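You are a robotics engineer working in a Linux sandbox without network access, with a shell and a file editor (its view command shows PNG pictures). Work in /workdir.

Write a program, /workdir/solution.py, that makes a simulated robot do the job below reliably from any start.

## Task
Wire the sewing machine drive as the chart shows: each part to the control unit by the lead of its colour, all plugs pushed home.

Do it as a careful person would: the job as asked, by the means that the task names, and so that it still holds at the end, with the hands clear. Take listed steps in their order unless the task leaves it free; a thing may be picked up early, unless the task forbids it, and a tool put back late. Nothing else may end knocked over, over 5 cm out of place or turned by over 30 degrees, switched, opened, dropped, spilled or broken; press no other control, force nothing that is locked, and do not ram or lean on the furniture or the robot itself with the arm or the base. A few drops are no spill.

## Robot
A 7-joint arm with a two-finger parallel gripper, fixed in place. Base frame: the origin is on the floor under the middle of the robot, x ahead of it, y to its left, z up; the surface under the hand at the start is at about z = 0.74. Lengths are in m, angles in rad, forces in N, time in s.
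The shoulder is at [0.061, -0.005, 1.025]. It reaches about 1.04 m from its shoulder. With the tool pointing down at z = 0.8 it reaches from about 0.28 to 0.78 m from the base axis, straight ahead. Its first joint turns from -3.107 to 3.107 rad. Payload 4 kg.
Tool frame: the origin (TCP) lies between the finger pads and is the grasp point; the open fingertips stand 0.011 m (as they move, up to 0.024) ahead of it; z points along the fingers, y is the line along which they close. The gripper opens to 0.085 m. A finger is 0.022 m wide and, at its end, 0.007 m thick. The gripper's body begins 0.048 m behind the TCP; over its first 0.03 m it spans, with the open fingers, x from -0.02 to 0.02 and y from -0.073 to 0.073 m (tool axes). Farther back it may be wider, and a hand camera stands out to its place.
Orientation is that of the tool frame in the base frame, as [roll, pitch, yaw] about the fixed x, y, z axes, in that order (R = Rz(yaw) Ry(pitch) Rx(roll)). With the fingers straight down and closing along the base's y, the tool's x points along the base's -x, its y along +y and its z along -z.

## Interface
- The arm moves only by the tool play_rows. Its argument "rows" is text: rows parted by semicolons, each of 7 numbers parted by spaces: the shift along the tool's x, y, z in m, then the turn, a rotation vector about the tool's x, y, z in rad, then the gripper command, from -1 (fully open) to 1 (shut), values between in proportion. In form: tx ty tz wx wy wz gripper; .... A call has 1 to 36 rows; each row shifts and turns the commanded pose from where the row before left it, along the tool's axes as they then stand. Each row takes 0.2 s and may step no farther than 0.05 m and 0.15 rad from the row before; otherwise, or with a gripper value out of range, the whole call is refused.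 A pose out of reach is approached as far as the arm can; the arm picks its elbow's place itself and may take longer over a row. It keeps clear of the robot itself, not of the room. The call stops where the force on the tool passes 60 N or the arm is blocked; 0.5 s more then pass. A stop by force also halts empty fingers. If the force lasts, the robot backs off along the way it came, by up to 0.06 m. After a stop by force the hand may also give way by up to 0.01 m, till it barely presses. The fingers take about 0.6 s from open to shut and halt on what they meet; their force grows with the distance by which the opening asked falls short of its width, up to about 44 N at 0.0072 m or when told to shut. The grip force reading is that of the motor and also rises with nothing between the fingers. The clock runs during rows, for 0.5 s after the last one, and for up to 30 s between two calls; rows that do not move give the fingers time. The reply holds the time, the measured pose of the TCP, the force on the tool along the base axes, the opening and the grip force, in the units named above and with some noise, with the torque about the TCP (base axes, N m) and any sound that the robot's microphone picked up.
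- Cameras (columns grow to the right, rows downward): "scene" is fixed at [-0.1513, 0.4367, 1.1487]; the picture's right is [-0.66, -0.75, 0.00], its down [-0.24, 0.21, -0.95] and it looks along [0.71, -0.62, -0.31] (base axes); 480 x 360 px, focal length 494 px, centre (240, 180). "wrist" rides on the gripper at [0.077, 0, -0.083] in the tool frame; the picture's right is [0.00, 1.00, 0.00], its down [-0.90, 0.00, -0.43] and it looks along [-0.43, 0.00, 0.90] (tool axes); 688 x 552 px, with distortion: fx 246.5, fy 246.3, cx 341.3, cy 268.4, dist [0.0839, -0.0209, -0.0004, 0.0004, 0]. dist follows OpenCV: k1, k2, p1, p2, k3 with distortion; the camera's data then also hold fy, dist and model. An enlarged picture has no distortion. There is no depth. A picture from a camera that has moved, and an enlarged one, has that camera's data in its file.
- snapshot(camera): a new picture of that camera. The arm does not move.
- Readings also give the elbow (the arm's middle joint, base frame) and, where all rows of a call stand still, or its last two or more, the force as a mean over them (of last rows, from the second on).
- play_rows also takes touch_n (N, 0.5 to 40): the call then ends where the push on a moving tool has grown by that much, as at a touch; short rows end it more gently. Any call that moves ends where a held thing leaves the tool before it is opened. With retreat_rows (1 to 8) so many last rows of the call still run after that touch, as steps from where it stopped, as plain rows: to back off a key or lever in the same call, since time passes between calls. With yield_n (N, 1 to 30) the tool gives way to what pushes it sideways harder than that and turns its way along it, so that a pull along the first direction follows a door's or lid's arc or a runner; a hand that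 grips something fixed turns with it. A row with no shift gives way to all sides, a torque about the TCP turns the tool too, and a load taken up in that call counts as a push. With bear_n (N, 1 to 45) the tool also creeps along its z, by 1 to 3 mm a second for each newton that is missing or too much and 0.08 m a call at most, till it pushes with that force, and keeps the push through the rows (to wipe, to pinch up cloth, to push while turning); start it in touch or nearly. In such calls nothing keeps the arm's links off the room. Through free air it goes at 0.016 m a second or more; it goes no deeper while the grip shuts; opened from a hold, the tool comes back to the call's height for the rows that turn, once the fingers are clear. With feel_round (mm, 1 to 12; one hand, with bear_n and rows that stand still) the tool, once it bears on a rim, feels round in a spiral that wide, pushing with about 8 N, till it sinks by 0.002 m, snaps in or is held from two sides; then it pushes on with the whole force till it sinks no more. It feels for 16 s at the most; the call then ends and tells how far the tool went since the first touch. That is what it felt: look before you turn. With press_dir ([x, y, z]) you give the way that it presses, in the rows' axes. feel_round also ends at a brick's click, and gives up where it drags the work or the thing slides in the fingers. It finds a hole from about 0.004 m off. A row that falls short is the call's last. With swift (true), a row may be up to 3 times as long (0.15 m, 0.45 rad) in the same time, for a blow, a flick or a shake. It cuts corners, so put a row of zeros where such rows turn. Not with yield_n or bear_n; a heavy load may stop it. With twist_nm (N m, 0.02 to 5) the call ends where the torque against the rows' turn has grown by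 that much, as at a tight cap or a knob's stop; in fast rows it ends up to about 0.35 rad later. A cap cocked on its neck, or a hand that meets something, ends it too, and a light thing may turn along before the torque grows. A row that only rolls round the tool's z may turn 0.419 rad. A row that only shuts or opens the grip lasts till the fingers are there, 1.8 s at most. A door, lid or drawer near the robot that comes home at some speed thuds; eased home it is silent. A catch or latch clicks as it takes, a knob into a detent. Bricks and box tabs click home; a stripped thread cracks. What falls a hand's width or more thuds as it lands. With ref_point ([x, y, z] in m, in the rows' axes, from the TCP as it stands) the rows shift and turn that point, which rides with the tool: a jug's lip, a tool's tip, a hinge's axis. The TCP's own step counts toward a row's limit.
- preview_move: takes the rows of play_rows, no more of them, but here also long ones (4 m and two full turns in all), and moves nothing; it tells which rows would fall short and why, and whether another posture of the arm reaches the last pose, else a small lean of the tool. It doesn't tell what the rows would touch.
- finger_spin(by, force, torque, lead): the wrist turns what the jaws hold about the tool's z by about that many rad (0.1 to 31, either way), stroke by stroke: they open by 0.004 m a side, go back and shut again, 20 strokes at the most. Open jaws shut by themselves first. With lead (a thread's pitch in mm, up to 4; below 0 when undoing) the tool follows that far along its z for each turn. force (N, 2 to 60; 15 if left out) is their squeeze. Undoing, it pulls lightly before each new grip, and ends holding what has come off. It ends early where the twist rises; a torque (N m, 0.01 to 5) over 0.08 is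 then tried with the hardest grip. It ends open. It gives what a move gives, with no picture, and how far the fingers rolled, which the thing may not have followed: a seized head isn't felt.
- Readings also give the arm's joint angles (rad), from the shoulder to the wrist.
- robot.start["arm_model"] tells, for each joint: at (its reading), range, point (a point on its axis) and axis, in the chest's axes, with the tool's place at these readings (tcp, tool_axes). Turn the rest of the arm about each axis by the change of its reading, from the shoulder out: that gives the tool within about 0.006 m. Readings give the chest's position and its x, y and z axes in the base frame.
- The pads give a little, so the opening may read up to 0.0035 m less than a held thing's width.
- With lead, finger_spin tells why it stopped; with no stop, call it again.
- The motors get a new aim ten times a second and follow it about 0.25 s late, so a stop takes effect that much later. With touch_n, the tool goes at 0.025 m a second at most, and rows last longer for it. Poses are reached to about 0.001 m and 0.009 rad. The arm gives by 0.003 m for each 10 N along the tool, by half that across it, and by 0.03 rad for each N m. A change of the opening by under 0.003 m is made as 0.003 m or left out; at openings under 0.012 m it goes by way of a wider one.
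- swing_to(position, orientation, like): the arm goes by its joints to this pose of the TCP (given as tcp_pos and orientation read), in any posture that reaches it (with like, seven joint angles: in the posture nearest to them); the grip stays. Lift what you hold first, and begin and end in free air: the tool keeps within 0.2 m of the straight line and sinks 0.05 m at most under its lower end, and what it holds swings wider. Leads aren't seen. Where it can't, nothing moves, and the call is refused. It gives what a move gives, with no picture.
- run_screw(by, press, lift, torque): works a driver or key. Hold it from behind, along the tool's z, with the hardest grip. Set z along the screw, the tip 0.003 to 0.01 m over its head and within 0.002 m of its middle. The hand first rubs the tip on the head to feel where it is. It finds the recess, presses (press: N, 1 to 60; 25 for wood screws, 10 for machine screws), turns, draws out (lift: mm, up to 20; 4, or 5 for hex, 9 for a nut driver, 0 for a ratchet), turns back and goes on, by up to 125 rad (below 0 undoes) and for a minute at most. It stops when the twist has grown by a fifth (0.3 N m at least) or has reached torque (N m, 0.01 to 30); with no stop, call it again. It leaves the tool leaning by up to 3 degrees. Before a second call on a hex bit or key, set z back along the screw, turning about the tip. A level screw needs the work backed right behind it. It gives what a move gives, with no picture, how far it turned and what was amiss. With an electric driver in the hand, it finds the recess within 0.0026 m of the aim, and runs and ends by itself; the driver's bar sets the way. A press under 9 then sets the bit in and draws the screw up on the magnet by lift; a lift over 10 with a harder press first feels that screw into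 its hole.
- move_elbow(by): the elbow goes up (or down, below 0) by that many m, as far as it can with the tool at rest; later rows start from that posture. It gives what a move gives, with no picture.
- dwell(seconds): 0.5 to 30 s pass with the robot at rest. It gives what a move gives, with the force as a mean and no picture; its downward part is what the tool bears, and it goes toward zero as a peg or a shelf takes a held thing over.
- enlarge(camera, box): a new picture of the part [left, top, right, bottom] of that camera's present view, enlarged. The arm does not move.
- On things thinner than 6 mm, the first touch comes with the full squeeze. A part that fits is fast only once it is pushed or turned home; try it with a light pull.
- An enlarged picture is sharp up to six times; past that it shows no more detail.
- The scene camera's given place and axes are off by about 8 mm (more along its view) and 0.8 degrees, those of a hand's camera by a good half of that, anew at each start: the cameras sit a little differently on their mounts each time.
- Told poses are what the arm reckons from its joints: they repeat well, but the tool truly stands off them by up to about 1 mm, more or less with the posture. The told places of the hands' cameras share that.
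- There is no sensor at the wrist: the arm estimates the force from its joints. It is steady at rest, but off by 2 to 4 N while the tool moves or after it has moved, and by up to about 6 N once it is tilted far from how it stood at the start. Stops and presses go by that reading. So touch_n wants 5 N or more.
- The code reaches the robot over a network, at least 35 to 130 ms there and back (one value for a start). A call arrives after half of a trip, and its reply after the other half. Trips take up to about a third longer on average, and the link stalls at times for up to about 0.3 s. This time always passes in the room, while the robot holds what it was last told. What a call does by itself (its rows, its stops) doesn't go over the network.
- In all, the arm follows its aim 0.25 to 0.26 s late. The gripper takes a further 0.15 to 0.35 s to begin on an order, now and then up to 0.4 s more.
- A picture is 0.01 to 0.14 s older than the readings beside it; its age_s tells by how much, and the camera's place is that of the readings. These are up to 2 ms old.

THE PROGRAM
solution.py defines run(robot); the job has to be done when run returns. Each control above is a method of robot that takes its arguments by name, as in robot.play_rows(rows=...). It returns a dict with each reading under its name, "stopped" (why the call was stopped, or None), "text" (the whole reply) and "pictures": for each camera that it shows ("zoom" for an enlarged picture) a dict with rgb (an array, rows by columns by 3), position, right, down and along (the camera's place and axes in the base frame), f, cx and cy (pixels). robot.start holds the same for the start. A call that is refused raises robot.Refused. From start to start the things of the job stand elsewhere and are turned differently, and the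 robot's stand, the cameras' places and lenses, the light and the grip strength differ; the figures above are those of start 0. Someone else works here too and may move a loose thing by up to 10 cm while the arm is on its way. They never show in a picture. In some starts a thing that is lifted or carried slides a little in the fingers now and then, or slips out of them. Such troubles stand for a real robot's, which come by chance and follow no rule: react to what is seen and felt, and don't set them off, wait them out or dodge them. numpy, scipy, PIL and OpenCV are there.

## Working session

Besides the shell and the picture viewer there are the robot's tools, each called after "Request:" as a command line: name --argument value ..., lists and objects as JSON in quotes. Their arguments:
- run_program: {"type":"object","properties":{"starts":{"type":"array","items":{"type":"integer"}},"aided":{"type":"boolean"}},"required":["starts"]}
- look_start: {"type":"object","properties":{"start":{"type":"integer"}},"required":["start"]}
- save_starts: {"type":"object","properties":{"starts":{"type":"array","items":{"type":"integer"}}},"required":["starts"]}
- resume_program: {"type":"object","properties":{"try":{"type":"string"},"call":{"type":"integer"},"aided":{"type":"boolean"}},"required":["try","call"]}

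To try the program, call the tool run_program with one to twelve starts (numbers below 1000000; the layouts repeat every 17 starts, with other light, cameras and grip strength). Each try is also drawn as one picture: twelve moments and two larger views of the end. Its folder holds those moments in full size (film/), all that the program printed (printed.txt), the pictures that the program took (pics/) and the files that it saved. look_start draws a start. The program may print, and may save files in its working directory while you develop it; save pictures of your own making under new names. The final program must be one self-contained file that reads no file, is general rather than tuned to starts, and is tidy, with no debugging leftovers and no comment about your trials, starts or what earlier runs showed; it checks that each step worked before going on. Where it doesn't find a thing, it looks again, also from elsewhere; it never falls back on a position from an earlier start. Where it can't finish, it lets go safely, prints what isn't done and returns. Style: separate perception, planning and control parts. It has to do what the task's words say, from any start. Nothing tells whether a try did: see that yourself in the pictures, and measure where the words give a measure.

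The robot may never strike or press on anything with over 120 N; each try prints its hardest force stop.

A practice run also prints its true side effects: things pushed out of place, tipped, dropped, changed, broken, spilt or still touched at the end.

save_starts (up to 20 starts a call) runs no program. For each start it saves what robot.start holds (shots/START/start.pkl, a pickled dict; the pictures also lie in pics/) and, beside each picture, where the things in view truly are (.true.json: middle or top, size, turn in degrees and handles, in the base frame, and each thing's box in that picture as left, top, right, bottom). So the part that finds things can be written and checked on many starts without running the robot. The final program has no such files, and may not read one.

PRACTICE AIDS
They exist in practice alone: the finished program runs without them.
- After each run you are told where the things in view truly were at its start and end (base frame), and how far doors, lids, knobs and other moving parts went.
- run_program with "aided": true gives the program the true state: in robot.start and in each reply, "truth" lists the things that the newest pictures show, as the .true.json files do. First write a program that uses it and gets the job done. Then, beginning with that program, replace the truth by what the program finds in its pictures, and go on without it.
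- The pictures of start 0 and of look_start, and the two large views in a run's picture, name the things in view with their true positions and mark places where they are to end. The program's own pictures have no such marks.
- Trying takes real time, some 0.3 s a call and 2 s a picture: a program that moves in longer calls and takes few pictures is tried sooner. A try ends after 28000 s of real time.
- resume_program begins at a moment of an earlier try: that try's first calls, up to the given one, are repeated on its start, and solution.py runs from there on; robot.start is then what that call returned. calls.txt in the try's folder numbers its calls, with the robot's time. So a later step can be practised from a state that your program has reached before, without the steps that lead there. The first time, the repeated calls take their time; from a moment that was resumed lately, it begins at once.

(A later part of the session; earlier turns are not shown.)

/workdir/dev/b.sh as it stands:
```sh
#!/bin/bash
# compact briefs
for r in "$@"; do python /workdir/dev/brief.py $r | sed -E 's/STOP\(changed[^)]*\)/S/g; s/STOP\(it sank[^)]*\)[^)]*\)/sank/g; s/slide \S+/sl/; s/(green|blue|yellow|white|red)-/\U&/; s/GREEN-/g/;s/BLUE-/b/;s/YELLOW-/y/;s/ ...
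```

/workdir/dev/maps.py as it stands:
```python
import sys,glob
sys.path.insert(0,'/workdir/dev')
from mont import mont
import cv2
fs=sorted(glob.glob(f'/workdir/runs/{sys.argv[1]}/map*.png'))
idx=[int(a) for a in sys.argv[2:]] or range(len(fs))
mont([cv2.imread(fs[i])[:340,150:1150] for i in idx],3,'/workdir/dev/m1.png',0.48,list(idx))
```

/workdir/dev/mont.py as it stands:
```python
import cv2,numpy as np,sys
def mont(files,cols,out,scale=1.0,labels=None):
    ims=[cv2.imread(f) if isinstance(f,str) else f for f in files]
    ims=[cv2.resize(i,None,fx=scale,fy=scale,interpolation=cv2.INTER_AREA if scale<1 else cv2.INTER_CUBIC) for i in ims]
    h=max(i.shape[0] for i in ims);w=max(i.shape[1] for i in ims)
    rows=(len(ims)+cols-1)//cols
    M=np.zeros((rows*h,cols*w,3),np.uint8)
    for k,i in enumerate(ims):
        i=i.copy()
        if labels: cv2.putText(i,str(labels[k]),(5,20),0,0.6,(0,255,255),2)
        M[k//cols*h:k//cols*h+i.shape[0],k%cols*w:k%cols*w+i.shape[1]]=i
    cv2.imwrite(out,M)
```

Request:
run_program --starts '[62,63,66,67,68,69,70,71,72,74,75]'

```text
start 62: the program ran to its end; ended at 1224 s after 644 calls; force stops 0; side effects: none; picture: runs/039_start62/film.png
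truly, at the start (base frame, m): green lead middle [0.679, -0.014, 0.743]; green plug middle [0.601, 0.104, 0.747], turned 24.0 degrees; green plug middle [0.64, 0.121, 0.746], turned 26.0 degrees; blue lead middle [0.531, 0.177, 0.743]; blue plug middle [0.407, 0.198, 0.746], turned 72.0 degrees; blue plug middle [0.422, 0.241, 0.746], turned 72.0 degrees; yellow lead middle [0.359, 0.335, 0.743]; yellow plug middle [0.484, 0.268, 0.746], turned -108.0 degrees; yellow plug middle [0.499, 0.312, 0.746], turned -108.0 degrees; white lead middle [0.381, 0.504, 0.743]; white plug middle [0.474, 0.41, 0.746], turned -141.0 degrees; white plug middle [0.502, 0.428, 0.746], turned -145.0 degrees; red lead middle [0.668, 0.149, 0.743]; red plug middle [0.565, 0.243, 0.746], turned 38.0 degrees; red plug middle [0.601, 0.271, 0.746], turned 38.0 degrees
truly, at the end (base frame, m): green lead middle [0.362, 0.399, 0.763]; green plug middle [0.534, 0.4, 0.782], turned 133.0 degrees; green plug middle [0.357, 0.577, 0.782], turned 135.0 degrees; blue lead middle [0.422, 0.337, 0.759]; blue plug middle [0.464, 0.471, 0.782], turned -45.0 degrees; blue plug middle [0.565, 0.37, 0.782], turned -45.0 degrees; yellow lead middle [0.559, 0.187, 0.763]; yellow plug middle [0.718, 0.216, 0.782], turned -45.0 degrees; yellow plug middle [0.594, 0.34, 0.782], turned -45.0 degrees; white lead middle [0.667, 0.125, 0.756]; white plug middle [0.623, 0.308, 0.782], turned 136.0 degrees; white plug middle [0.85, 0.081, 0.782], turned -47.0 degrees; red lead middle [0.644, 0.139, 0.774]; red plug middle [0.652, 0.279, 0.782], turned 135.0 degrees; red plug middle [0.787, 0.144, 0.782], turned -46.0 degrees
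All ten plugs are home.

start 63: the program ran to its end; ended at 1420 s after 675 calls; force stops 0; side effects: none; picture: runs/039_start63/film.png
truly, at the start (base frame, m): green lead middle [0.432, -0.32, 0.743]; green plug middle [0.4, -0.18, 0.746], turned 7.0 degrees; green plug middle [0.419, -0.185, 0.746], turned 16.0 degrees; blue lead middle [0.281, -0.334, 0.742]; blue plug middle [0.304, -0.194, 0.746], turned -19.0 degrees; blue plug middle [0.348, -0.208, 0.746], turned -19.0 degrees; yellow lead middle [0.432, 0.045, 0.743]; yellow plug middle [0.356, -0.074, 0.746], turned 160.0 degrees; yellow plug middle [0.398, -0.094, 0.746], turned 156.0 degrees; white lead middle [0.432, 0.139, 0.745]; white plug middle [0.482, 0.01, 0.747], turned -148.0 degrees; white plug middle [0.517, 0.026, 0.747], turned -153.0 degrees; red lead middle [0.498, -0.227, 0.743]; red plug middle [0.503, -0.09, 0.746], turned -5.0 degrees; red plug middle [0.549, -0.094, 0.746], turned -14.0 degrees
truly, at the end (base frame, m): green lead middle [0.483, 0.128, 0.764]; green plug middle [0.56, 0.255, 0.782], turned -89.0 degrees; green plug middle [0.56, 0.004, 0.782], turned -91.0 degrees; blue lead middle [0.426, 0.033, 0.76]; blue plug middle [0.561, 0.105, 0.782], turned -90.0 degrees; blue plug middle [0.561, -0.038, 0.782], turned -90.0 degrees; yellow lead middle [0.428, -0.17, 0.762]; yellow plug middle [0.56, -0.255, 0.782], turned -91.0 degrees; yellow plug middle [0.56, -0.08, 0.782], turned -90.0 degrees; white lead middle [0.486, -0.278, 0.767]; white plug middle [0.559, -0.445, 0.782], turned 90.0 degrees; white plug middle [0.558, -0.122, 0.782], turned -90.0 degrees; red lead middle [0.445, -0.265, 0.764]; red plug middle [0.559, -0.355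, 0.782], turned -91.0 degrees; red plug middle [0.559, -0.164, 0.782], turned -90.0 degrees
Setback: the plug isn't in the fingers as it should be
All ten plugs are home.

start 66: the program ran to its end; ended at 1111 s after 580 calls; force stops 0; side effects: none; picture: runs/039_start66/film.png
truly, at the start (base frame, m): green lead middle [0.507, 0.175, 0.743]; green plug middle [0.398, 0.265, 0.746], turned 41.0 degrees; green plug middle [0.432, 0.295, 0.746], turned 41.0 degrees; blue lead middle [0.531, 0.034, 0.743]; blue plug middle [0.417, 0.119, 0.746], turned 44.0 degrees; blue plug middle [0.45, 0.151, 0.746], turned 44.0 degrees; yellow lead middle [0.119, 0.537, 0.743]; yellow plug middle [0.178, 0.408, 0.746], turned -147.0 degrees; yellow plug middle [0.213, 0.432, 0.746], turned -145.0 degrees; white lead middle [0.185, 0.556, 0.744]; white plug middle [0.292, 0.468, 0.746], turned -121.0 degrees; white plug middle [0.315, 0.501, 0.746], turned -117.0 degrees; red lead middle [0.593, 0.249, 0.743]; red plug middle [0.477, 0.313, 0.746], turned 64.0 degrees; red plug middle [0.497, 0.355, 0.746], turned 64.0 degrees
truly, at the end (base frame, m): green lead middle [0.316, 0.421, 0.766]; green plug middle [0.252, 0.611, 0.782], turned -43.0 degrees; green plug middle [0.429, 0.435, 0.782], turned -45.0 degrees; blue lead middle [0.37, 0.34, 0.759]; blue plug middle [0.358, 0.506, 0.782], turned -44.0 degrees; blue plug middle [0.459, 0.405, 0.782], turned -45.0 degrees; yellow lead middle [0.438, 0.256, 0.761]; yellow plug middle [0.612, 0.251, 0.782], turned -46.0 degrees; yellow plug middle [0.488, 0.375, 0.782], turned -45.0 degrees; white lead middle [0.588, 0.189, 0.774]; white plug middle [0.517, 0.344, 0.782], turned -43.0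 degrees; white plug middle [0.745, 0.116, 0.782], turned 101.0 degrees; red lead middle [0.534, 0.174, 0.761]; red plug middle [0.681, 0.179, 0.782], turned -45.0 degrees; red plug middle [0.547, 0.314, 0.782], turned 143.0 degrees
Setback: stopped in row 10: the force on the tool changed by as much as was asked
All ten plugs are home.

start 67: the program ran to its end; ended at 1873 s after 1080 calls; force stops 0; side effects: none; picture: runs/039_start67/film.png
truly, at the start (base frame, m): green lead middle [0.655, 0.118, 0.743]; green plug middle [0.559, 0.222, 0.746], turned 33.0 degrees; green plug middle [0.597, 0.248, 0.746], turned 33.0 degrees; blue lead middle [0.534, 0.147, 0.743]; blue plug middle [0.407, 0.179, 0.746], turned 85.0 degrees; blue plug middle [0.412, 0.225, 0.746], turned 85.0 degrees; yellow lead middle [0.299, 0.424, 0.743]; yellow plug middle [0.358, 0.295, 0.746], turned -146.0 degrees; yellow plug middle [0.396, 0.322, 0.746], turned -146.0 degrees; white lead middle [0.286, 0.549, 0.743]; white plug middle [0.399, 0.475, 0.746], turned -113.0 degrees; white plug middle [0.421, 0.502, 0.746], turned -114.0 degrees; red lead middle [0.602, 0.212, 0.744]; red plug middle [0.498, 0.299, 0.746], turned 43.0 degrees; red plug middle [0.531, 0.331, 0.746], turned 43.0 degrees
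truly, at the end (base frame, m): green lead middle [0.263, 0.52, 0.772]; green plug middle [0.251, 0.683, 0.782], turned 135.0 degrees; green plug middle [0.429, 0.505, 0.782], turned -45.0 degrees; blue lead middle [0.366, 0.413, 0.763]; blue plug middle [0.358, 0.577, 0.782], turned -44.0 degrees; blue plug middle [0.459, 0.475, 0.782], turned -43.0 degrees; yellow lead middle [0.435, 0.091, 0.502]; yellow plug middle [0.438, 0.079, 0.756], turned -53.0 degrees; white lead middle [0.55, 0.262, 0.768]; white plug middle [0.745, 0.187, 0.782], turned 134.0 degrees; white plug middle [0.516, 0.415, 0.782], turned 1.0 degrees; red lead middle [0.508, 0.269, 0.765]; red plug middle [0.546, 0.385, 0.782], turned 134.0 degrees; red plug middle [0.681, 0.25, 0.782], turned -46.0 degrees

Setback: no free stretch of the lead is in sight
Setback: no free stretch of the lead is in sight
Setback: no free stretch of the lead is in sight
Setback: no free stretch of the lead is in sight
Setback: no free stretch of the lead is in sight
Setback: no free stretch of the lead is in sight
Setback: no free stretch of the lead is in sight
Setback: no free stretch of the lead is in sight
Setback: no free stretch of the lead is in sight
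Setback: no free stretch of the lead is in sight
Setback: no free stretch of the lead is in sight
Setback: no free stretch of the lead is in sight
Setback: no free stretch of the lead is in sight
Setback: no free stretch of the lead is in sight
Setback: no free stretch of the lead is in sight
Setback: no free stretch of the lead is in sight
Setback: no free stretch of the lead is in sight
Setback: no free stretch of the lead is in sight
Setback: no free stretch of the lead is in sight
Setback: no free stretch of the lead is in sight
Setback: no free stretch of the lead is in sight
Setback: no free stretch of the lead is in sight
Setback: no free stretch of the lead is in sight
Setback: no free stretch of the lead is in sight
Setback: no free stretch of the lead is in sight
Setback: no free stretch of the lead is in sight
Setback: no free stretch of the lead is in sight
Setback: no free stretch of the lead is in sight
Setback: no free stretch of the lead is in sight
Setback: no free stretch of the lead is in sight
Setback: no free stretch of the lead is in sight
Setback: no free stretch of the lead is in sight
Setback: no free stretch of the lead is in sight
Setback: no free stretch of the lead is in sight
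Setback: no free stretch of the lead is in sight
Setback: no free stretch of the lead is in sight
Setback: no free stretch of the lead is in sight
Setback: no free stretch of the lead is in sight
Setback: no free stretch of the lead is in sight
Setback: no free stretch of the lead is in sight
Setback: no free stretch of the lead is in sight
Setback: no free stretch of the lead is in sight
Setback: no free stretch of the lead is in sight
Setback: no free stretch of the lead is in sight
Setback: no free stretch of the lead is in sight
Setback: no free stretch of the lead is in sight
Setback: no free stretch of the lead is in sight
Setback: no free stretch of the lead is in sight
Setback: no free stretch of the lead is in sight
Setback: no free stretch of the lead is in sight
Not home: yellow at the unit, yellow at the part

start 68: the program ran to its end; ended at 1160 s after 572 calls; force stops 0; side effects: none; picture: runs/039_start68/film.png
truly, at the start (base frame, m): green lead middle [0.446, -0.425, 0.743]; green plug middle [0.39, -0.296, 0.746], turned 14.0 degrees; green plug middle [0.434, -0.284, 0.746], turned 14.0 degrees; blue lead middle [0.332, -0.365, 0.743]; blue plug middle [0.303, -0.225, 0.746], turned 2.0 degrees; blue plug middle [0.349, -0.224, 0.746], turned 2.0 degrees; yellow lead middle [0.409, -0.016, 0.743]; yellow plug middle [0.369, -0.149, 0.746], turned 166.0 degrees; yellow plug middle [0.413, -0.16, 0.746], turned 166.0 degrees; white lead middle [0.465, 0.156, 0.743]; white plug middle [0.462, 0.017, 0.746], turned -172.0 degrees; white plug middle [0.507, 0.023, 0.746], turned -172.0 degrees; red lead middle [0.542, -0.388, 0.743]; red plug middle [0.493, -0.273, 0.746], turned 35.0 degrees; red plug middle [0.531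, -0.246, 0.746], turned 35.0 degrees
truly, at the end (base frame, m): green lead middle [0.487, 0.071, 0.759]; green plug middle [0.56, 0.205, 0.782], turned -90.0 degrees; green plug middle [0.56, -0.046, 0.782], turned -91.0 degrees; blue lead middle [0.426, -0.017, 0.759]; blue plug middle [0.561, 0.055, 0.782], turned -90.0 degrees; blue plug middle [0.561, -0.088, 0.782], turned -90.0 degrees; yellow lead middle [0.428, -0.228, 0.762]; yellow plug middle [0.56, -0.305, 0.782], turned -90.0 degrees; yellow plug middle [0.56, -0.13, 0.782], turned -90.0 degrees; white lead middle [0.46, -0.331, 0.767]; white plug middle [0.559, -0.172, 0.782], turned -89.0 degrees; white plug middle [0.559, -0.495, 0.782], turned -91.0 degrees; red lead middle [0.447, -0.317, 0.767]; red plug middle [0.559, -0.405, 0.782], turned -90.0 degrees; red plug middle [0.559, -0.214, 0.782], turned -90.0 degrees
All ten plugs are home.

start 69: the program ran to its end; ended at 1435 s after 729 calls; force stops 0; side effects: none; picture: runs/039_start69/film.png
truly, at the start (base frame, m): green lead middle [0.473, -0.532, 0.744]; green plug middle [0.448, -0.388, 0.746], turned 0.0 degrees; green plug middle [0.503, -0.396, 0.747], turned 2.0 degrees; blue lead middle [0.305, -0.31, 0.743]; blue plug middle [0.31, -0.168, 0.746], turned -12.0 degrees; blue plug middle [0.355, -0.177, 0.746], turned -12.0 degrees; yellow lead middle [0.304, 0.168, 0.743]; yellow plug middle [0.348, 0.033, 0.746], turned -152.0 degrees; yellow plug middle [0.388, 0.055, 0.746], turned -152.0 degrees; white lead middle [0.46, 0.015, 0.743]; white plug middle [0.483, -0.125, 0.746], turned -154.0 degrees; white plug middle [0.524, -0.105, 0.746], turned -154.0 degrees; red lead middle [0.493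, -0.384, 0.743]; red plug middle [0.461, -0.249, 0.746], turned 3.0 degrees; red plug middle [0.507, -0.244, 0.746], turned 3.0 degrees
truly, at the end (base frame, m): green lead middle [0.459, 0.078, 0.769]; green plug middle [0.56, -0.046, 0.782], turned -91.0 degrees; green plug middle [0.56, 0.205, 0.782], turned -90.0 degrees; blue lead middle [0.425, -0.012, 0.766]; blue plug middle [0.561, -0.088, 0.782], turned 90.0 degrees; blue plug middle [0.561, 0.055, 0.782], turned 67.0 degrees; yellow lead middle [0.427, -0.218, 0.762]; yellow plug middle [0.56, -0.305, 0.782], turned -91.0 degrees; yellow plug middle [0.56, -0.13, 0.782], turned -90.0 degrees; white lead middle [0.475, -0.328, 0.772]; white plug middle [0.559, -0.172, 0.782], turned -89.0 degrees; white plug middle [0.559, -0.495, 0.782], turned -90.0 degrees; red lead middle [0.46, -0.323, 0.773]; red plug middle [0.558, -0.214, 0.781], turned 90.0 degrees; red plug middle [0.559, -0.405, 0.782], turned -90.0 degrees
Setback: the plug isn't in the fingers as it should be
All ten plugs are home.

start 70: the program ran to its end; ended at 1687 s after 868 calls; force stops 0; side effects: none; picture: runs/039_start70/film.png
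truly, at the start (base frame, m): green lead middle [0.702, 0.005, 0.743]; green plug middle [0.574, 0.066, 0.746], turned 55.0 degrees; green plug middle [0.601, 0.103, 0.746], turned 55.0 degrees; blue lead middle [0.549, 0.191, 0.743]; blue plug middle [0.408, 0.214, 0.746], turned 71.0 degrees; blue plug middle [0.423, 0.257, 0.746], turned 71.0 degrees; yellow lead middle [0.254, 0.291, 0.743]; yellow plug middle [0.325, 0.168, 0.746], turned -141.0 degrees; yellow plug middle [0.36, 0.197, 0.746], turned -141.0 degrees; white lead middle [0.323, 0.512, 0.743]; white plug middle [0.398, 0.393, 0.746], turned -139.0 degrees; white plug middle [0.432, 0.424, 0.746], turned -139.0 degrees; red lead middle [0.628, 0.178, 0.744]; red plug middle [0.499, 0.215, 0.746], turned 73.0 degrees; red plug middle [0.512, 0.259, 0.746], turned 73.0 degrees
truly, at the end (base frame, m): green lead middle [0.405, 0.413, 0.768]; green plug middle [0.287, 0.576, 0.782], turned -43.0 degrees; green plug middle [0.464, 0.399, 0.782], turned -43.0 degrees; blue lead middle [0.349, 0.324, 0.76]; blue plug middle [0.393, 0.471, 0.782], turned -45.0 degrees; blue plug middle [0.494, 0.37, 0.782], turned -45.0 degrees; yellow lead middle [0.494, 0.181, 0.763]; yellow plug middle [0.647, 0.216, 0.782], turned -46.0 degrees; yellow plug middle [0.523, 0.34, 0.782], turned -46.0 degrees; white lead middle [0.61, 0.215, 0.776]; white plug middle [0.779, 0.081, 0.782], turned 131.0 degrees; white plug middle [0.552, 0.309, 0.781], turned 118.0 degrees; red lead middle [0.573, 0.13, 0.773]; red plug middle [0.582, 0.279, 0.782], turned -44.0 degrees; red plug middle [0.717, 0.144, 0.782], turned 139.0 degrees
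Setback: no way to grip the cable
Setback: no way to grip the cable
Setback: no way to grip the cable
All ten plugs are home.

start 71: the program ran to its end; ended at 1146 s after 617 calls; force stops 1, the hardest at 60 N; side effects: none; picture: runs/039_start71/film.png
truly, at the start (base frame, m): green lead middle [0.716, -0.047, 0.744]; green plug middle [0.612, 0.042, 0.746], turned 40.0 degrees; green plug middle [0.631, 0.069, 0.746], turned 40.0 degrees; blue lead middle [0.679, -0.083, 0.743]; blue plug middle [0.549, -0.027, 0.746], turned 58.0 degrees; blue plug middle [0.573, 0.011, 0.746], turned 52.0 degrees; yellow lead middle [0.399, 0.296, 0.743]; yellow plug middle [0.478, 0.179, 0.746], turned -136.0 degrees; yellow plug middle [0.511, 0.21, 0.746], turned -136.0 degrees; white lead middle [0.32, 0.504, 0.743]; white plug middle [0.387, 0.381, 0.746], turned -142.0 degrees; white plug middle [0.423, 0.409, 0.746], turned -142.0 degrees; red lead middle [0.771, 0.027, 0.743]; red plug middle [0.654, 0.103, 0.746], turned 48.0 degrees; red plug middle [0.685, 0.137, 0.746], turned 48.0 degrees
truly, at the end (base frame, m): green lead middle [0.455, 0.332, 0.782]; green plug middle [0.358, 0.505, 0.782], turned -43.0 degrees; green plug middle [0.535, 0.328, 0.782], turned -43.0 degrees; blue lead middle [0.524, 0.265, 0.784]; blue plug middle [0.464, 0.4, 0.782], turned -44.0 degrees; blue plug middle [0.565, 0.299, 0.782], turned -45.0 degrees; yellow lead middle [0.571, 0.11, 0.767]; yellow plug middle [0.718, 0.146, 0.782], turned -46.0 degrees; yellow plug middle [0.594, 0.269, 0.782], turned -45.0 degrees; white lead middle [0.669, 0.129, 0.782]; white plug middle [0.623, 0.238, 0.782], turned 154.0 degrees; white plug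 middle [0.85, 0.011, 0.782], turned -49.0 degrees; red lead middle [0.628, 0.051, 0.758]; red plug middle [0.652, 0.209, 0.782], turned -45.0 degrees; red plug middle [0.787, 0.074, 0.782], turned -45.0 degrees
Setback: the fingers closed to 0.0 mm
Setback: the fingers closed to 0.0 mm
Setback: the fingers closed to 0.0 mm
Setback: the plug isn't in the fingers as it should be
All ten plugs are home.

start 72: the program ran to its end; ended at 1201 s after 651 calls; force stops 0; side effects: none; picture: runs/039_start72/film.png
truly, at the start (base frame, m): green lead middle [0.637, 0.114, 0.745]; green plug middle [0.513, 0.188, 0.747], turned 50.0 degrees; green plug middle [0.533, 0.198, 0.751], turned 65.0 degrees; blue lead middle [0.585, 0.022, 0.743]; blue plug middle [0.468, 0.102, 0.746], turned 46.0 degrees; blue plug middle [0.499, 0.135, 0.746], turned 46.0 degrees; yellow lead middle [0.327, 0.313, 0.743]; yellow plug middle [0.406, 0.196, 0.746], turned -136.0 degrees; yellow plug middle [0.44, 0.228, 0.746], turned -136.0 degrees; white lead middle [0.354, 0.441, 0.743]; white plug middle [0.46, 0.349, 0.746], turned -121.0 degrees; white plug middle [0.484, 0.389, 0.746], turned -121.0 degrees; red lead middle [0.579, 0.166, 0.743]; red plug middle [0.496, 0.28, 0.746], turned 26.0 degrees; red plug middle [0.539, 0.297, 0.746], turned 31.0 degrees
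truly, at the end (base frame, m): green lead middle [0.346, 0.458, 0.761]; green plug middle [0.322, 0.612, 0.782], turned -45.0 degrees; green plug middle [0.499, 0.435, 0.782], turned -45.0 degrees; blue lead middle [0.384, 0.359, 0.761]; blue plug middle [0.428, 0.506, 0.782], turned -45.0 degrees; blue plug middle [0.529, 0.405, 0.782], turned -45.0 degrees; yellow lead middle [0.602, 0.202, 0.766]; yellow plug middle [0.683, 0.251, 0.782], turned -45.0 degrees; yellow plug middle [0.559, 0.375, 0.782], turned -44.0 degrees; white lead middle [0.683, 0.22, 0.774]; white plug middle [0.587, 0.344, 0.783], turned -45.0 degrees; white plug middle [0.816, 0.116, 0.782], turned 134.0 degrees; red lead middle [0.617, 0.172, 0.769]; red plug middle [0.617, 0.315, 0.782], turned -45.0 degrees; red plug middle [0.752, 0.18, 0.782], turned -45.0 degrees
Setback: something is in the fingers' way
Setback: something is in the fingers' way
All ten plugs are home.

start 74: the program ran to its end; ended at 1689 s after 849 calls; force stops 0; side effects: none; picture: runs/039_start74/film.png
truly, at the start (base frame, m): green lead middle [0.533, 0.133, 0.744]; green plug middle [0.436, 0.235, 0.746], turned 38.0 degrees; green plug middle [0.472, 0.26, 0.746], turned 35.0 degrees; blue lead middle [0.485, 0.096, 0.744]; blue plug middle [0.363, 0.169, 0.746], turned 52.0 degrees; blue plug middle [0.386, 0.196, 0.746], turned 49.0 degrees; yellow lead middle [0.176, 0.352, 0.743]; yellow plug middle [0.265, 0.241, 0.746], turned -132.0 degrees; yellow plug middle [0.296, 0.275, 0.746], turned -132.0 degrees; white lead middle [0.303, 0.445, 0.743]; white plug middle [0.362, 0.318, 0.746], turned -146.0 degrees; white plug middle [0.4, 0.344, 0.746], turned -146.0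 degrees; red lead middle [0.664, 0.116, 0.743]; red plug middle [0.555, 0.204, 0.746], turned 42.0 degrees; red plug middle [0.589, 0.234, 0.746], turned 42.0 degrees
truly, at the end (base frame, m): green lead middle [0.315, 0.384, 0.77]; green plug middle [0.287, 0.576, 0.782], turned -43.0 degrees; green plug middle [0.464, 0.399, 0.782], turned -46.0 degrees; blue lead middle [0.347, 0.335, 0.769]; blue plug middle [0.494, 0.369, 0.782], turned 136.0 degrees; blue plug middle [0.393, 0.471, 0.782], turned 135.0 degrees; yellow lead middle [0.501, 0.188, 0.755]; yellow plug middle [0.647, 0.216, 0.782], turned -46.0 degrees; yellow plug middle [0.524, 0.34, 0.782], turned -45.0 degrees; white lead middle [0.609, 0.135, 0.764]; white plug middle [0.78, 0.08, 0.782], turned -45.0 degrees; white plug middle [0.552, 0.309, 0.782], turned -44.0 degrees; red lead middle [0.563, 0.127, 0.756]; red plug middle [0.717, 0.144, 0.782], turned -45.0 degrees; red plug middle [0.582, 0.279, 0.782], turned -45.0 degrees
Setback: the fingers closed to 0.0 mm
Setback: something is in the fingers' way
Setback: the plug isn't in the fingers as it should be
All ten plugs are home.

start 75: the program ran to its end; ended at 1133 s after 608 calls; force stops 0; side effects: none; picture: runs/039_start75/film.png
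truly, at the start (base frame, m): green lead middle [0.678, -0.026, 0.744]; green plug middle [0.568, 0.066, 0.746], turned 42.0 degrees; green plug middle [0.606, 0.095, 0.747], turned 39.0 degrees; blue lead middle [0.585, -0.013, 0.743]; blue plug middle [0.463, 0.045, 0.746], turned 68.0 degrees; blue plug middle [0.481, 0.087, 0.746], turned 68.0 degrees; yellow lead middle [0.248, 0.242, 0.743]; yellow plug middle [0.372, 0.173, 0.746], turned -110.0 degrees; yellow plug middle [0.387, 0.217, 0.746], turned -110.0 degrees; white lead middle [0.369, 0.316, 0.743]; white plug middle [0.475, 0.224, 0.746], turned -121.0 degrees; white plug middle [0.499, 0.264, 0.746], turned -121.0 degrees; red lead middle [0.649, 0.107, 0.743]; red plug middle [0.574, 0.22, 0.746], turned 21.0 degrees; red plug middle [0.613, 0.246, 0.746], turned 21.0 degrees
truly, at the end (base frame, m): green lead middle [0.39, 0.396, 0.777]; green plug middle [0.322, 0.541, 0.782], turned -43.0 degrees; green plug middle [0.5, 0.364, 0.782], turned -44.0 degrees; blue lead middle [0.475, 0.285, 0.764]; blue plug middle [0.428, 0.435, 0.782], turned -44.0 degrees; blue plug middle [0.53, 0.334, 0.782], turned -59.0 degrees; yellow lead middle [0.524, 0.155, 0.757]; yellow plug middle [0.683, 0.181, 0.782], turned -45.0 degrees; yellow plug middle [0.559, 0.304, 0.782], turned -45.0 degrees; white lead middle [0.619, 0.122, 0.816]; white plug middle [0.815, 0.046, 0.782], turned -48.0 degrees; white plug middle [0.586, 0.274, 0.782], turned -47.0 degrees; red lead middle [0.604, 0.097, 0.759]; red plug middle [0.752, 0.109, 0.782], turned -46.0 degrees; red plug middle [0.617, 0.244, 0.782], turned -44.0 degrees
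Setback: the plug isn't in the fingers as it should be
All ten plugs are home.
```

```bash
cd /workdir; dev/b.sh 039_start67 | cut -c1-4500; grep -n "survey" runs/039_start67/log.txt | cut -c1-260 | head -26
```

```text
== 039_start67;m0p25 rp g20 F27s -0.1 |;m1p33 ru g0 F29s 0.2 |;m2p41 wu C(0.172,0.024,h0.002) IND30 put;m3p48 gu g6 low F28s 0.2 |;m4p56 gp g0 F38s 0.3 |;m5p64 wp g90 [p65]!something is in the fingers';m6p69 wu g142 [p70]!something is in the fingers';m7p74 wu IND165 put;m8p79 wp g0 F23s 0.2 |;m9p87 wu g0 low [p90]held0.37,0.0,-1 F39 5.9 F49 B7.0s 1.2 |;m10p96 bp g0 low F37s 0.2 |;m11p104 bu g16 sl low F33s 0.0 |;m12p112 yp C(0.089,0.013,h0.002) IND4 put;m13p117 yp C(0.116,0.024,h0.015) IND3 put;m14p124 yu IND131 put;m15p129 yp IND110 put;m16p134 yp [p133]!no free stretch of the lead ;m17p137 yp [p136]!no free stretch of the lead ;m18p140 yp [p139]!no free stretch of the lead ;m19p143 yp [p142]!no free stretch of the lead ;m20p146 yp [p145]!no free stretch of the lead ;m21p149 yp [p148]!no free stretch of the lead ;m22p152 yp [p151]!no free stretch of the lead ;m23p155 yp [p154]!no free stretch of the lead ;m24p158 yp [p157]!no free stretch of the lead ;m25p161 yp [p160]!no free stretch of the lead ;m26p164 yp [p163]!no free stretch of the lead ;m27p167 yp [p166]!no free stretch of the lead ;m28p170 yp [p169]!no free stretch of the lead ;m29p173 yp [p172]!no free stretch of the lead ;m30p176 yp [p175]!no free stretch of the lead ;m31p179 yp [p178]!no free stretch of the lead ;m32p182 yp [p181]!no free stretch of the lead ;m33p185 yp [p184]!no free stretch of the lead ;m34p188 yp [p187]!no free stretch of the lead ;m35p191 yp [p190]!no free stretch of the lead ;m36p194 yp [p193]!no free stretch of the lead ;m37p197 yp [p196]!no free stretch of the lead ;m38p200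 yp [p199]!no free stretch of the lead ;m39p203 yp [p202]!no free stretch of the lead ;m40p206 yp [p205]!no free stretch of the lead ;m41p209 yp [p208]!no free stretch of the lead ;m42p212 yp [p211]!no free stretch of the lead ;m43p215 yp [p214]!no free stretch of the lead ;m44p218 yp [p217]!no free stretch of the lead ;m45p221 yp [p220]!no free stretch of the lead ;m46p224 yp [p223]!no free stretch of the lead ;m47p227 yp [p226]!no free stretch of the lead ;m48p230 yp [p229]!no free stretch of the lead ;m49p233 yp [p232]!no free stretch of the lead ;m50p236 yp [p235]!no free stretch of the lead ;m51p239 yp [p238]!no free stretch of the lead ;m52p242 yp [p241]!no free stretch of the lead ;m53p245 yp [p244]!no free stretch of the lead ;m54p248 yp [p247]!no free stretch of the lead ;m55p251 yp [p250]!no free stretch of the lead ;m56p254 yp [p253]!no free stretch of the lead ;m57p257 yp [p256]!no free stretch of the lead ;m58p260 yp [p259]!no free stretch of the lead ;m59p263 yp [p262]!no free stretch of the lead ;m60p266 yp [p265]!no free stretch of the lead ;m61p269 yp [p268]!no free stretch of the lead ;m62p272 yp [p271]!no free stretch of the lead ;m63p275 yp [p274]!no free stretch of the lead ;m64p278 yp [p277]!no free stretch of the lead ;m65p281 yp [p280]!no free stretch of the lead ;m66p284 yp [p283]!no free stretch of the lead ;m67p287 yp [p286]!no free stretch of the lead ;m68p290 yp [p289]!no free stretch of the lead ;m69p293 yp [p292]!no free stretch of the lead ;
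27:survey t=83 g[(-76,-219,77),(-121,-210,78)] b[(-257,-133,129),(-222,-104,129)] y[(-165,-22,-101),(-211,-14,-101)] w[(-55,83,-69),(-20,86,-68)] r[(-63,-112,87),(-109,-111,87)] [-0.208, 0.929, -1.225, 1.065, -2.286, -1.621, 0.024]
48:survey t=157 g[(-76,-219,76),(-121,-210,79)] b[(-257,-133,129),(-222,-104,129)] y[(-165,-22,-101),(-211,-14,-101)] w[(-20,87,-69),(-55,83,-68)] r[(-138,-110,80)] [0.956, 0.895, -1.058, 0.998, -2.395, -1.588, -0.998]
70:survey t=232 g[(-76,-219,76),(-121,-210,78)] b[(-257,-133,129),(-222,-104,129)] y[(-211,-13,-102),(-165,-22,-101)] w[(-55,83,-70),(-20,87,-70)] [0.969, 0.869, -0.995, 1.0, -2.45, -1.567, -0.967]
86:survey t=299 g[(-76,-219,76),(-121,-210,78)] b[(-257,-134,129),(-221,-104,132)] y[(-165,-22,-102),(-210,-14,-101)] w[(-38,-2,36),(-29,-24,14)] [0.983, 0.85, -0.934, 1.004, -2.494, -1.546, -0.944]
109:survey t=372 g[(-105,-196,-29)] b[(-257,-133,128),(-212,-99,119)] y[(-165,-21,-101),(-211,-13,-101)] w[(-39,-2,35),(-29,-24,14)] [-0.084, 0.766, -0.764, 1.072, -2.632, -1.475, 0.213]
131:survey t=471 b[(-257,-133,128),(-211,-98,119)] y[(-165,-22,-101),(-211,-14,-101)] w[(-38,-2,31),(-28,-24,9)] [-0.15, 0.826, -0.955, 1.072, -2.501, -1.518, 0.136]
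144:survey t=502 b[(-257,-133,129),(-211,-98,118)] y[(-211,-13,-102),(-165,-22,-101)] w[(-37,-2,32),(-27,-24,10)] [1.004, 0.831, -0.874, 1.007, -2.538, -1.532, -0.927]
157:survey t=535 b[(-257,-133,129),(-210,-99,119)] y[(-165,-22,-101),(-211,-14,-102)] w[(-37,-2,32),(-27,-24,9)] [0.993, 0.838, -0.892, 1.002, -2.529, -1.536, -0.923]
170:survey t=577 b[(-257,-133,129),(-210,-99,120)] y[(-165,-21,-101),(-210,-13,-101)] w[(-96,0,47),(-51,-32,10)] [0.991, 0.845, -0.913, 1.007, -2.508, -1.541, -0.939]
192:survey t=657 b[(-257,-133,129),(-211,-98,119)] y[(-165,-22,-101),(-211,-13,-102)] w[(-119,-86,78)] [0.981, 0.846, -0.942, 1.016, -2.491, -1.541, -0.949]
219:survey t=753 b[(-257,-133,128),(-211,-99,118)] y[(-211,-14,-101),(-165,-22,-101)] [0.969, 0.874, -1.0, 0.997, -2.443, -1.571, -0.969]
241:survey t=828 b[(-132,-194,-31)] y[(-189,-15,-88),(-165,-22,-102)] [-0.197, 0.908, -1.169, 1.063, -2.33, -1.6, 0.047]
264:survey t=897 [-0.202, 0.922, -1.201, 1.063, -2.306, -1.614, 0.033]
277:survey t=949 y[(-152,-55,-99),(-169,-203,-131)] [0.97, 0.874, -1.002, 1.009, -2.435, -1.567, -0.979]
293:survey t=1014 y[(-176,-66,-83),(-263,82,-143)] [-0.148, 0.838, -0.972, 1.061, -2.482, -1.532, 0.129]
307:survey t=1063 y[(-244,-135,-31),(-286,104,74)] [1.011, 0.822, -0.852, 1.011, -2.555, -1.524, -0.911]
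320:survey t=1117 [0.998, 0.836, -0.887, 1.005, -2.529, -1.536, -0.925]
328:survey t=1131 [-0.157, 0.84, -0.99, 1.068, -2.471, -1.532, 0.117]
336:survey t=1145 [1.0, 0.838, -0.888, 1.002, -2.525, -1.539, -0.929]
344:survey t=1159 [-0.147, 0.834, -0.972, 1.063, -2.48, -1.536, 0.127]
352:survey t=1172 [1.002, 0.84, -0.888, 0.998, -2.522, -1.539, -0.934]
360:survey t=1186 [-0.155, 0.834, -0.976, 1.072, -2.482, -1.525, 0.12]
368:survey t=1200 [1.0, 0.843, -0.894, 0.997, -2.522, -1.545, -0.932]
376:survey t=1214 [-0.15, 0.838, -0.976, 1.063, -2.478, -1.534, 0.122]
384:survey t=1228 [1.0, 0.833, -0.881, 1.007, -2.531, -1.531, -0.93]
392:survey t=1242 [-0.155, 0.838, -0.986, 1.068, -2.468, -1.536, 0.12]
```

View /workdir/runs/039_start67/film.png

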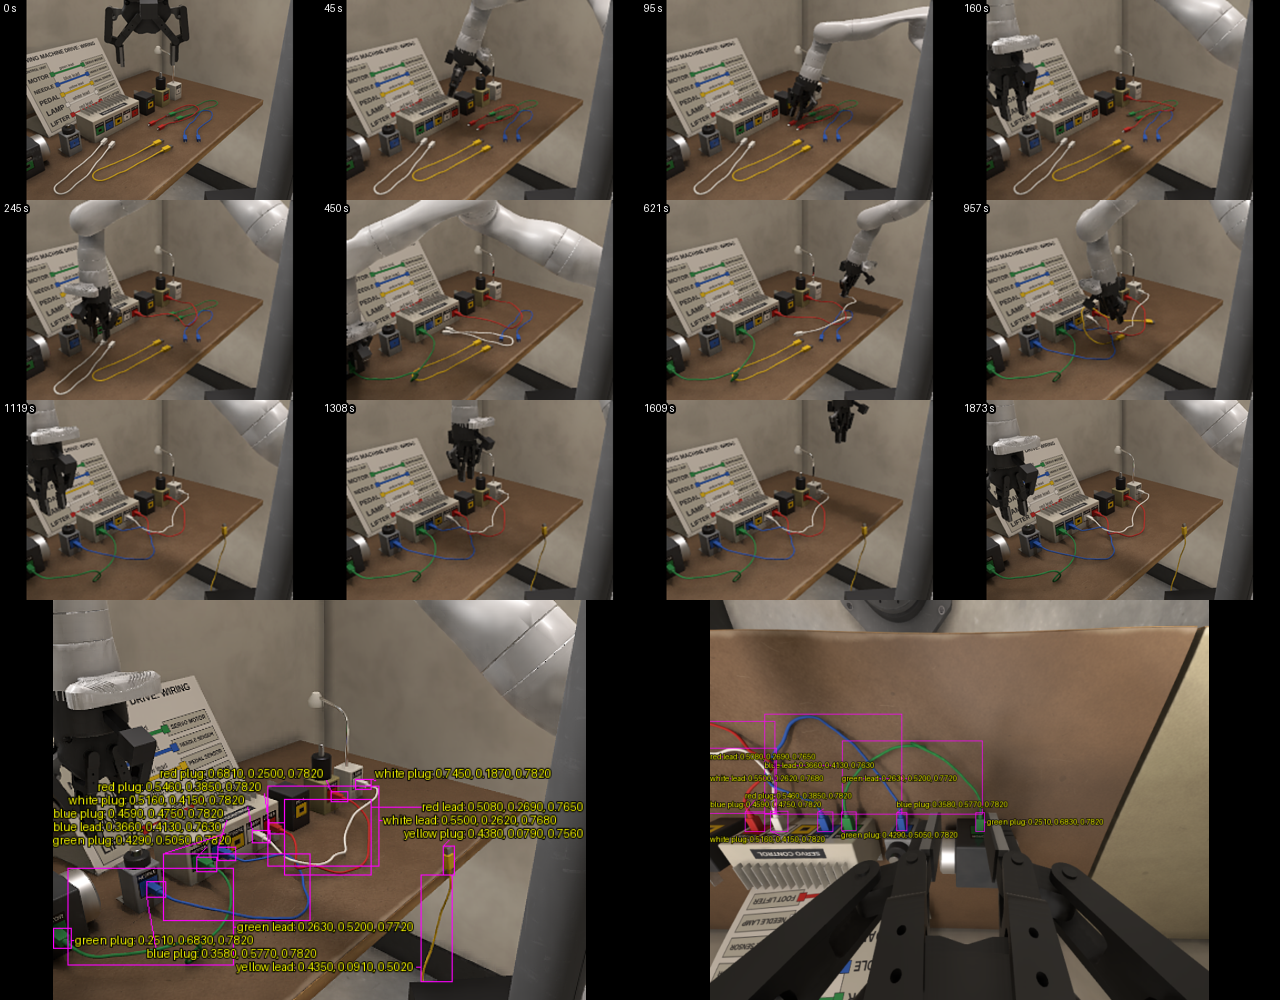

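```bash
cd /workdir; sed -n 264,322p runs/039_start67/log.txt | grep -v "\[pic" | cut -c1-230; python dev/maps.py 039_start67 11 12 13 14 15 16
```

```text
survey t=897 [-0.202, 0.922, -1.201, 1.063, -2.306, -1.614, 0.033]
   map 12
   order yellow {'green': {'blue'}, 'yellow': {'green', 'blue'}, 'white': {'blue'}, 'red': {'white', 'blue'}}
STEP ('yellow', 'part')
   cable trail 0.089 beyond 0.013 height 0.002
   grasp cost 4 direct False open 18 tilt [ 0.  0. -0.] down [-0. -1.  1.] [-0.4  0.7  0. ]
   width 3.5
   put down at [ -90. -162.    6.] -155 roll 0
survey t=949 y[(-152,-55,-99),(-169,-203,-131)] [0.97, 0.874, -1.002, 1.009, -2.435, -1.567, -0.979]
   map 13
   order yellow {'green': {'blue'}, 'blue': {'yellow'}, 'yellow': {'red', 'blue'}, 'white': {'blue'}, 'red': {'white', 'blue'}}
STEP ('yellow', 'part')
   measure yellow [0.71 0.71 0.51 0.51 0.53 0.55 0.51 0.51] [0.429  0.3067 0.7456] [  0.   -1.  -53.3]
   cable trail 0.116 beyond 0.024 height 0.015
   grasp cost 3 direct False open 18 tilt [ 0.  0. -0.] down [0. 0. 2.] [ 0.1  0.2 -0.6]
   width 2.6
   put down at [-162.  147.    6.] -151 roll 0
survey t=1014 y[(-176,-66,-83),(-263,82,-143)] [-0.148, 0.838, -0.972, 1.061, -2.482, -1.532, 0.129]
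   map 14
   order yellow {'green': {'yellow'}, 'blue': {'yellow'}, 'white': {'blue'}, 'red': {'white', 'blue'}}
STEP ('yellow', 'unit')
   measure yellow [0.67 0.7  0.56 0.95] [0.4184 0.2831 0.7502] [ 67.7  -2.4 -38.2]
   grasp cost 131 direct False open 28 tilt [ -0. -17.  -0.] down [ 1. -1. -1.] [ 1.  -0.7  0. ]
   width 13.1
   put down at [-216.  -88.    6.] 20 roll 0
     stop: stopped in row 6: the force on the tool changed by as much as was aske ; 
survey t=1063 y[(-244,-135,-31),(-286,104,74)] [1.011, 0.822, -0.852, 1.011, -2.555, -1.524, -0.911]
   map 15
   order yellow {'white': {'blue'}, 'red': {'white'}}
STEP ('yellow', 'part')
   measure yellow [0.51 0.52 0.62 0.87] [0.4191 0.188  0.7514] [106.6 -12.4  15.5]
   grasp cost 110 direct False open 27 tilt [  0. -27.   0.] down [ 1. -0.  0.] [-0.6  0.1 -0.9]
   width 13.1
   put down at [-204. -183.    6.] 74 roll 0
survey t=1117 [0.998, 0.836, -0.887, 1.005, -2.529, -1.536, -0.925]
   map 16
   order yellow {'green': {'blue'}, 'white': {'blue'}, 'red': {'white'}}
```

View /workdir/dev/m1.png

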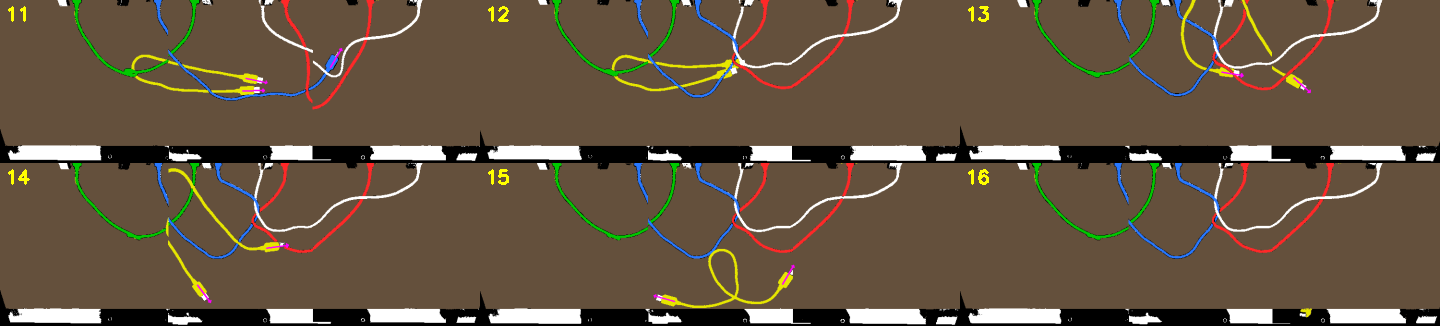

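```bash
cd /workdir; sed -n '/^class Survey/,$p' src/b3_plugs.py; cat dev/brief.py
```

```text
class Survey:
    """A map of the table in front of the devices, with the loose plugs on it."""

    DEPTHS, SIDES, STRIDE = (-0.40, 0.0), (-0.65, 0.65), 0.004

    def __init__(self, views, row, filled):
        self.views, self.row = views, row
        self.grid = level_grid(row, self.DEPTHS, self.SIDES, 0.003)
        distances = [np.where(view.shows(self.grid), np.linalg.norm(self.grid - view.camera.p, axis=2), np.inf)
                     for view in views]
        nearest, seen = np.argmin(distances, 0), np.isfinite(np.min(distances, 0))

        def stitch(layers):
            return seen & (np.choose(nearest, [v.sample(self.grid, layer) for v, layer in zip(views, layers)]) > 0.5)

        self.bare = stitch([view.bare for view in views])
        self.leads = {colour: stitch([view.leads[colour] for view in views]) for colour in COLOURS}
        self.edge = self.DEPTHS[0] + 0.001 * np.argmax(self.bare.sum(1) > 0.5 * np.maximum(seen.sum(1), 200))
        self.on_table = row.to_local(self.grid)[..., 0] > self.edge + 0.008
        self.plugs = {colour: self._plugs(views, colour, filled) for colour in COLOURS}
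        self.pieces = {colour: self._pieces(colour) for colour in COLOURS}
        self.over = {colour: self._lying_over(colour) for colour in COLOURS}

    def _plugs(self, views, colour, filled):
        seated = [seated_pose(socket) for (name, _), socket in filled.items() if name == colour]
        grid = level_grid(self.row, (self.edge + (0.004 if colour == "white" else -0.02), 0.0), self.SIDES)
        found = []
        for view in views if len(seated) < 2 else []:
            for likeness, rough in spot_plugs(view, colour, grid, 4):
                if likeness < 1.05 or is_seated(view, rough, seated):
                    continue
                if view.shows(rough.to_parent(CORNERS * [0.025, 0.01, 0.007])).all():
                    plug, support = fit_plug([view], colour, rough, [0.01, 0.01, 0.0003, 0.03, 0.03, 0.3])
                    found.append((likeness + support, plug))
        plugs = []
        for rating, plug in sorted(found, key=lambda item: -item[0]):
            if rating > 1.45 and all(np.linalg.norm(plug.p - other.p) > 0.012 for other in plugs):
                plugs.append(level_pose(plug.p, plug.heading))
        return plugs[:2 - len(seated)]

    def _pieces(self, colour):
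        """The stretches of a lead that show on the table, without fringes and specks."""
        solid = cv2.morphologyEx((self.leads[colour] & self.on_table).astype(np.uint8), cv2.MORPH_OPEN, disc(3))
        count, parts, stats, _ = cv2.connectedComponentsWithStats(solid)
        return [parts == part for part in range(1, count) if np.hypot(*stats[part, 2:4]) > 28]

    def _lying_over(self, colour):
        """The colours of the leads that cross on top of this one, and so cut it in two."""
        between = sum(cv2.dilate(piece.astype(np.uint8), disc(17)) for piece in self.pieces[colour]) > 1
        return {other for other in COLOURS
                if other != colour and sum((between & piece).sum() for piece in self.pieces[other]) > 6}

    def pixels(self, points):
        """The map's column and row at these points."""
        return (self.row.to_local(points)[..., 1::-1] - [self.SIDES[0], self.DEPTHS[0]]) * 1000

    def room(self, points):
        """How far the bare table reaches round these points."""
        reach = cv2.distanceTransform(self.bare.astype(np.uint8), cv2.DIST_L2, 5)
        return read_pixels(reach, self.pixels(points)) / 1000

    def trace(self, colour, start, spread=0.4):
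        """Poses a stride apart along a lead from the start on, straight through crossings, as far as it shows.

        A raised cable jumps where two views meet, so each view in turn is used for all that it shows.
        """
        across = self.row.heading + np.pi / 2
        headings = across - start.heading + np.arange(-spread, spread + 0.1, 0.2)
        ways = []
        for view in sorted(self.views, key=lambda view: np.linalg.norm(view.camera.p - start.p))[:2]:
            shown = view.shows(self.grid)
            layers = {name: np.where(shown, view.sample(self.grid, view.leads[name]), layer) * self.on_table
                      for name, layer in self.leads.items()}
            worth = gaussian_filter(np.maximum(layers[colour], 0.5 * sum(layers.values())), 1.2) - 0.5
            worth[[0, -1]] = worth[:, [0, -1]] = -1
            origin = self.pixels(view.on_plane(view.project(start.p), self.grid[0, 0], UP))
            ways.append(follow_line(worth, origin, headings, self.STRIDE * 1000, CABLE_LENGTH / self.STRIDE))
        way = ways[1] if len(ways[1]) > len(ways[0]) + 5 else ways[0]
        return [level_pose(self.grid[0, 0] + self.row.R @ [line, column, 0] / 1000, across - heading)
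                for column, line, heading in way]

    def loose_end(self, colour, anchor):
        """The course of a lead whose loose plug doesn't show, from where it vanishes, and the length hidden."""
        if anchor is not None:
            course = self.trace(colour, cable_start(anchor))
        elif self.pieces[colour]:
            points = self.grid[cv2.erode(max(self.pieces[colour], key=np.sum).astype(np.uint8), disc(3)) > 0]
            course = self.trace(colour, level_pose(points[len(points) // 2], 0), np.pi)
            course = self.trace(colour, course[-1].reversed())
        else:
            return [], 0.0
        hidden = CABLE_LENGTH + BODY_LENGTH - len(course) * self.STRIDE
        return [pose.reversed() for pose in course[::-1]], hidden / (2 if anchor is None else 1)
import sys,re
# one line for each step; plain successes are cut short
for run in sys.argv[1:]:
    print('==',run); steps=[]; cur=None; pic=0; mp=-1
    for l in open(f'/workdir/runs/{run}/log.txt'):
        l=re.sub(r' +',' ',l.strip())
        m=re.match(r'\[pic (\d+)',l)
        if m: pic=int(m.group(1)); continue
        m=re.match(r'map (\d+)',l)
        if m: mp=int(m.group(1)); continue
        if l.startswith('STEP'):
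            k=re.findall(r"'(\w+)'",l); cur=['m%d p%d %s-%s'%(mp,pic+1,k[0],k[1][0])]; steps.append(cur); continue
        if cur is None or l.startswith(('survey','order')): continue
        if l.startswith('measure'):
            s=max(map(float,re.search(r'\[(.*?)\]',l).group(1).split()))
            if s<0.5: cur.append('meas%.2f'%s)
        elif l.startswith('grasp'):
            m=re.match(r'grasp cost (\d+) direct (\w)',l); cur.append(('g' if m.group(2)=='T' else 'IND')+m.group(1))
        elif l.startswith('held'):
            m=re.match(r'held ([\d.]+).*slide (\S+) side \S+ pitch (\S+)',l)
            if float(m.group(1))<0.4 or abs(float(m.group(2)))>2.7 or abs(float(m.group(3)))>6: cur.append('[p%d]held%s,%s,%s'%(pic,*m.groups()))
        elif l.startswith('push '): cur.append('F%s'%max([int(x.split(':')[1]) for x in l.split('/')[0].split()[1:]] or [0]))
        elif l.startswith('pushed'): cur[-1]+='s'*('SNAP' in l)
        elif l.startswith('behind'): cur.append('B%.1f%s'%(float(l.split()[1])*1000,'s'*('SNAP' in l)))
        elif l.startswith(('touch','width')): pass
        elif l.startswith('feel'): cur.append('feel')
        elif l.startswith('gap'):
            m=re.match(r'gap 0 ([\d.]+) \[ ?(\S+)',l); cur.append('%.1f'%-float(m.group(2))+('?' if float(m.group(1))<0.45 else ''))
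        elif l.startswith('RESULT'): cur.append('|')
        elif l.startswith('stop:'):
            if 'changed by as' not in l or '[' in l: cur.append('STOP(%s)'%re.sub(r'stopped in row \d+: |;.*','',l[6:]).replace('the force on the tool ','')[:30])
        elif l.startswith('SETBACK'): cur.append('[p%d]!%s'%(pic,re.sub(r'stopped in row \d+: |;.*','',l[8:]).replace('the force on the tool ','')[:28]))
        elif l.startswith('put down'): cur.append('put')
        elif l.startswith('low carry'): cur.append('low')
        else: cur.append(l[:60])
    for s in steps: print(' '.join(s))
```

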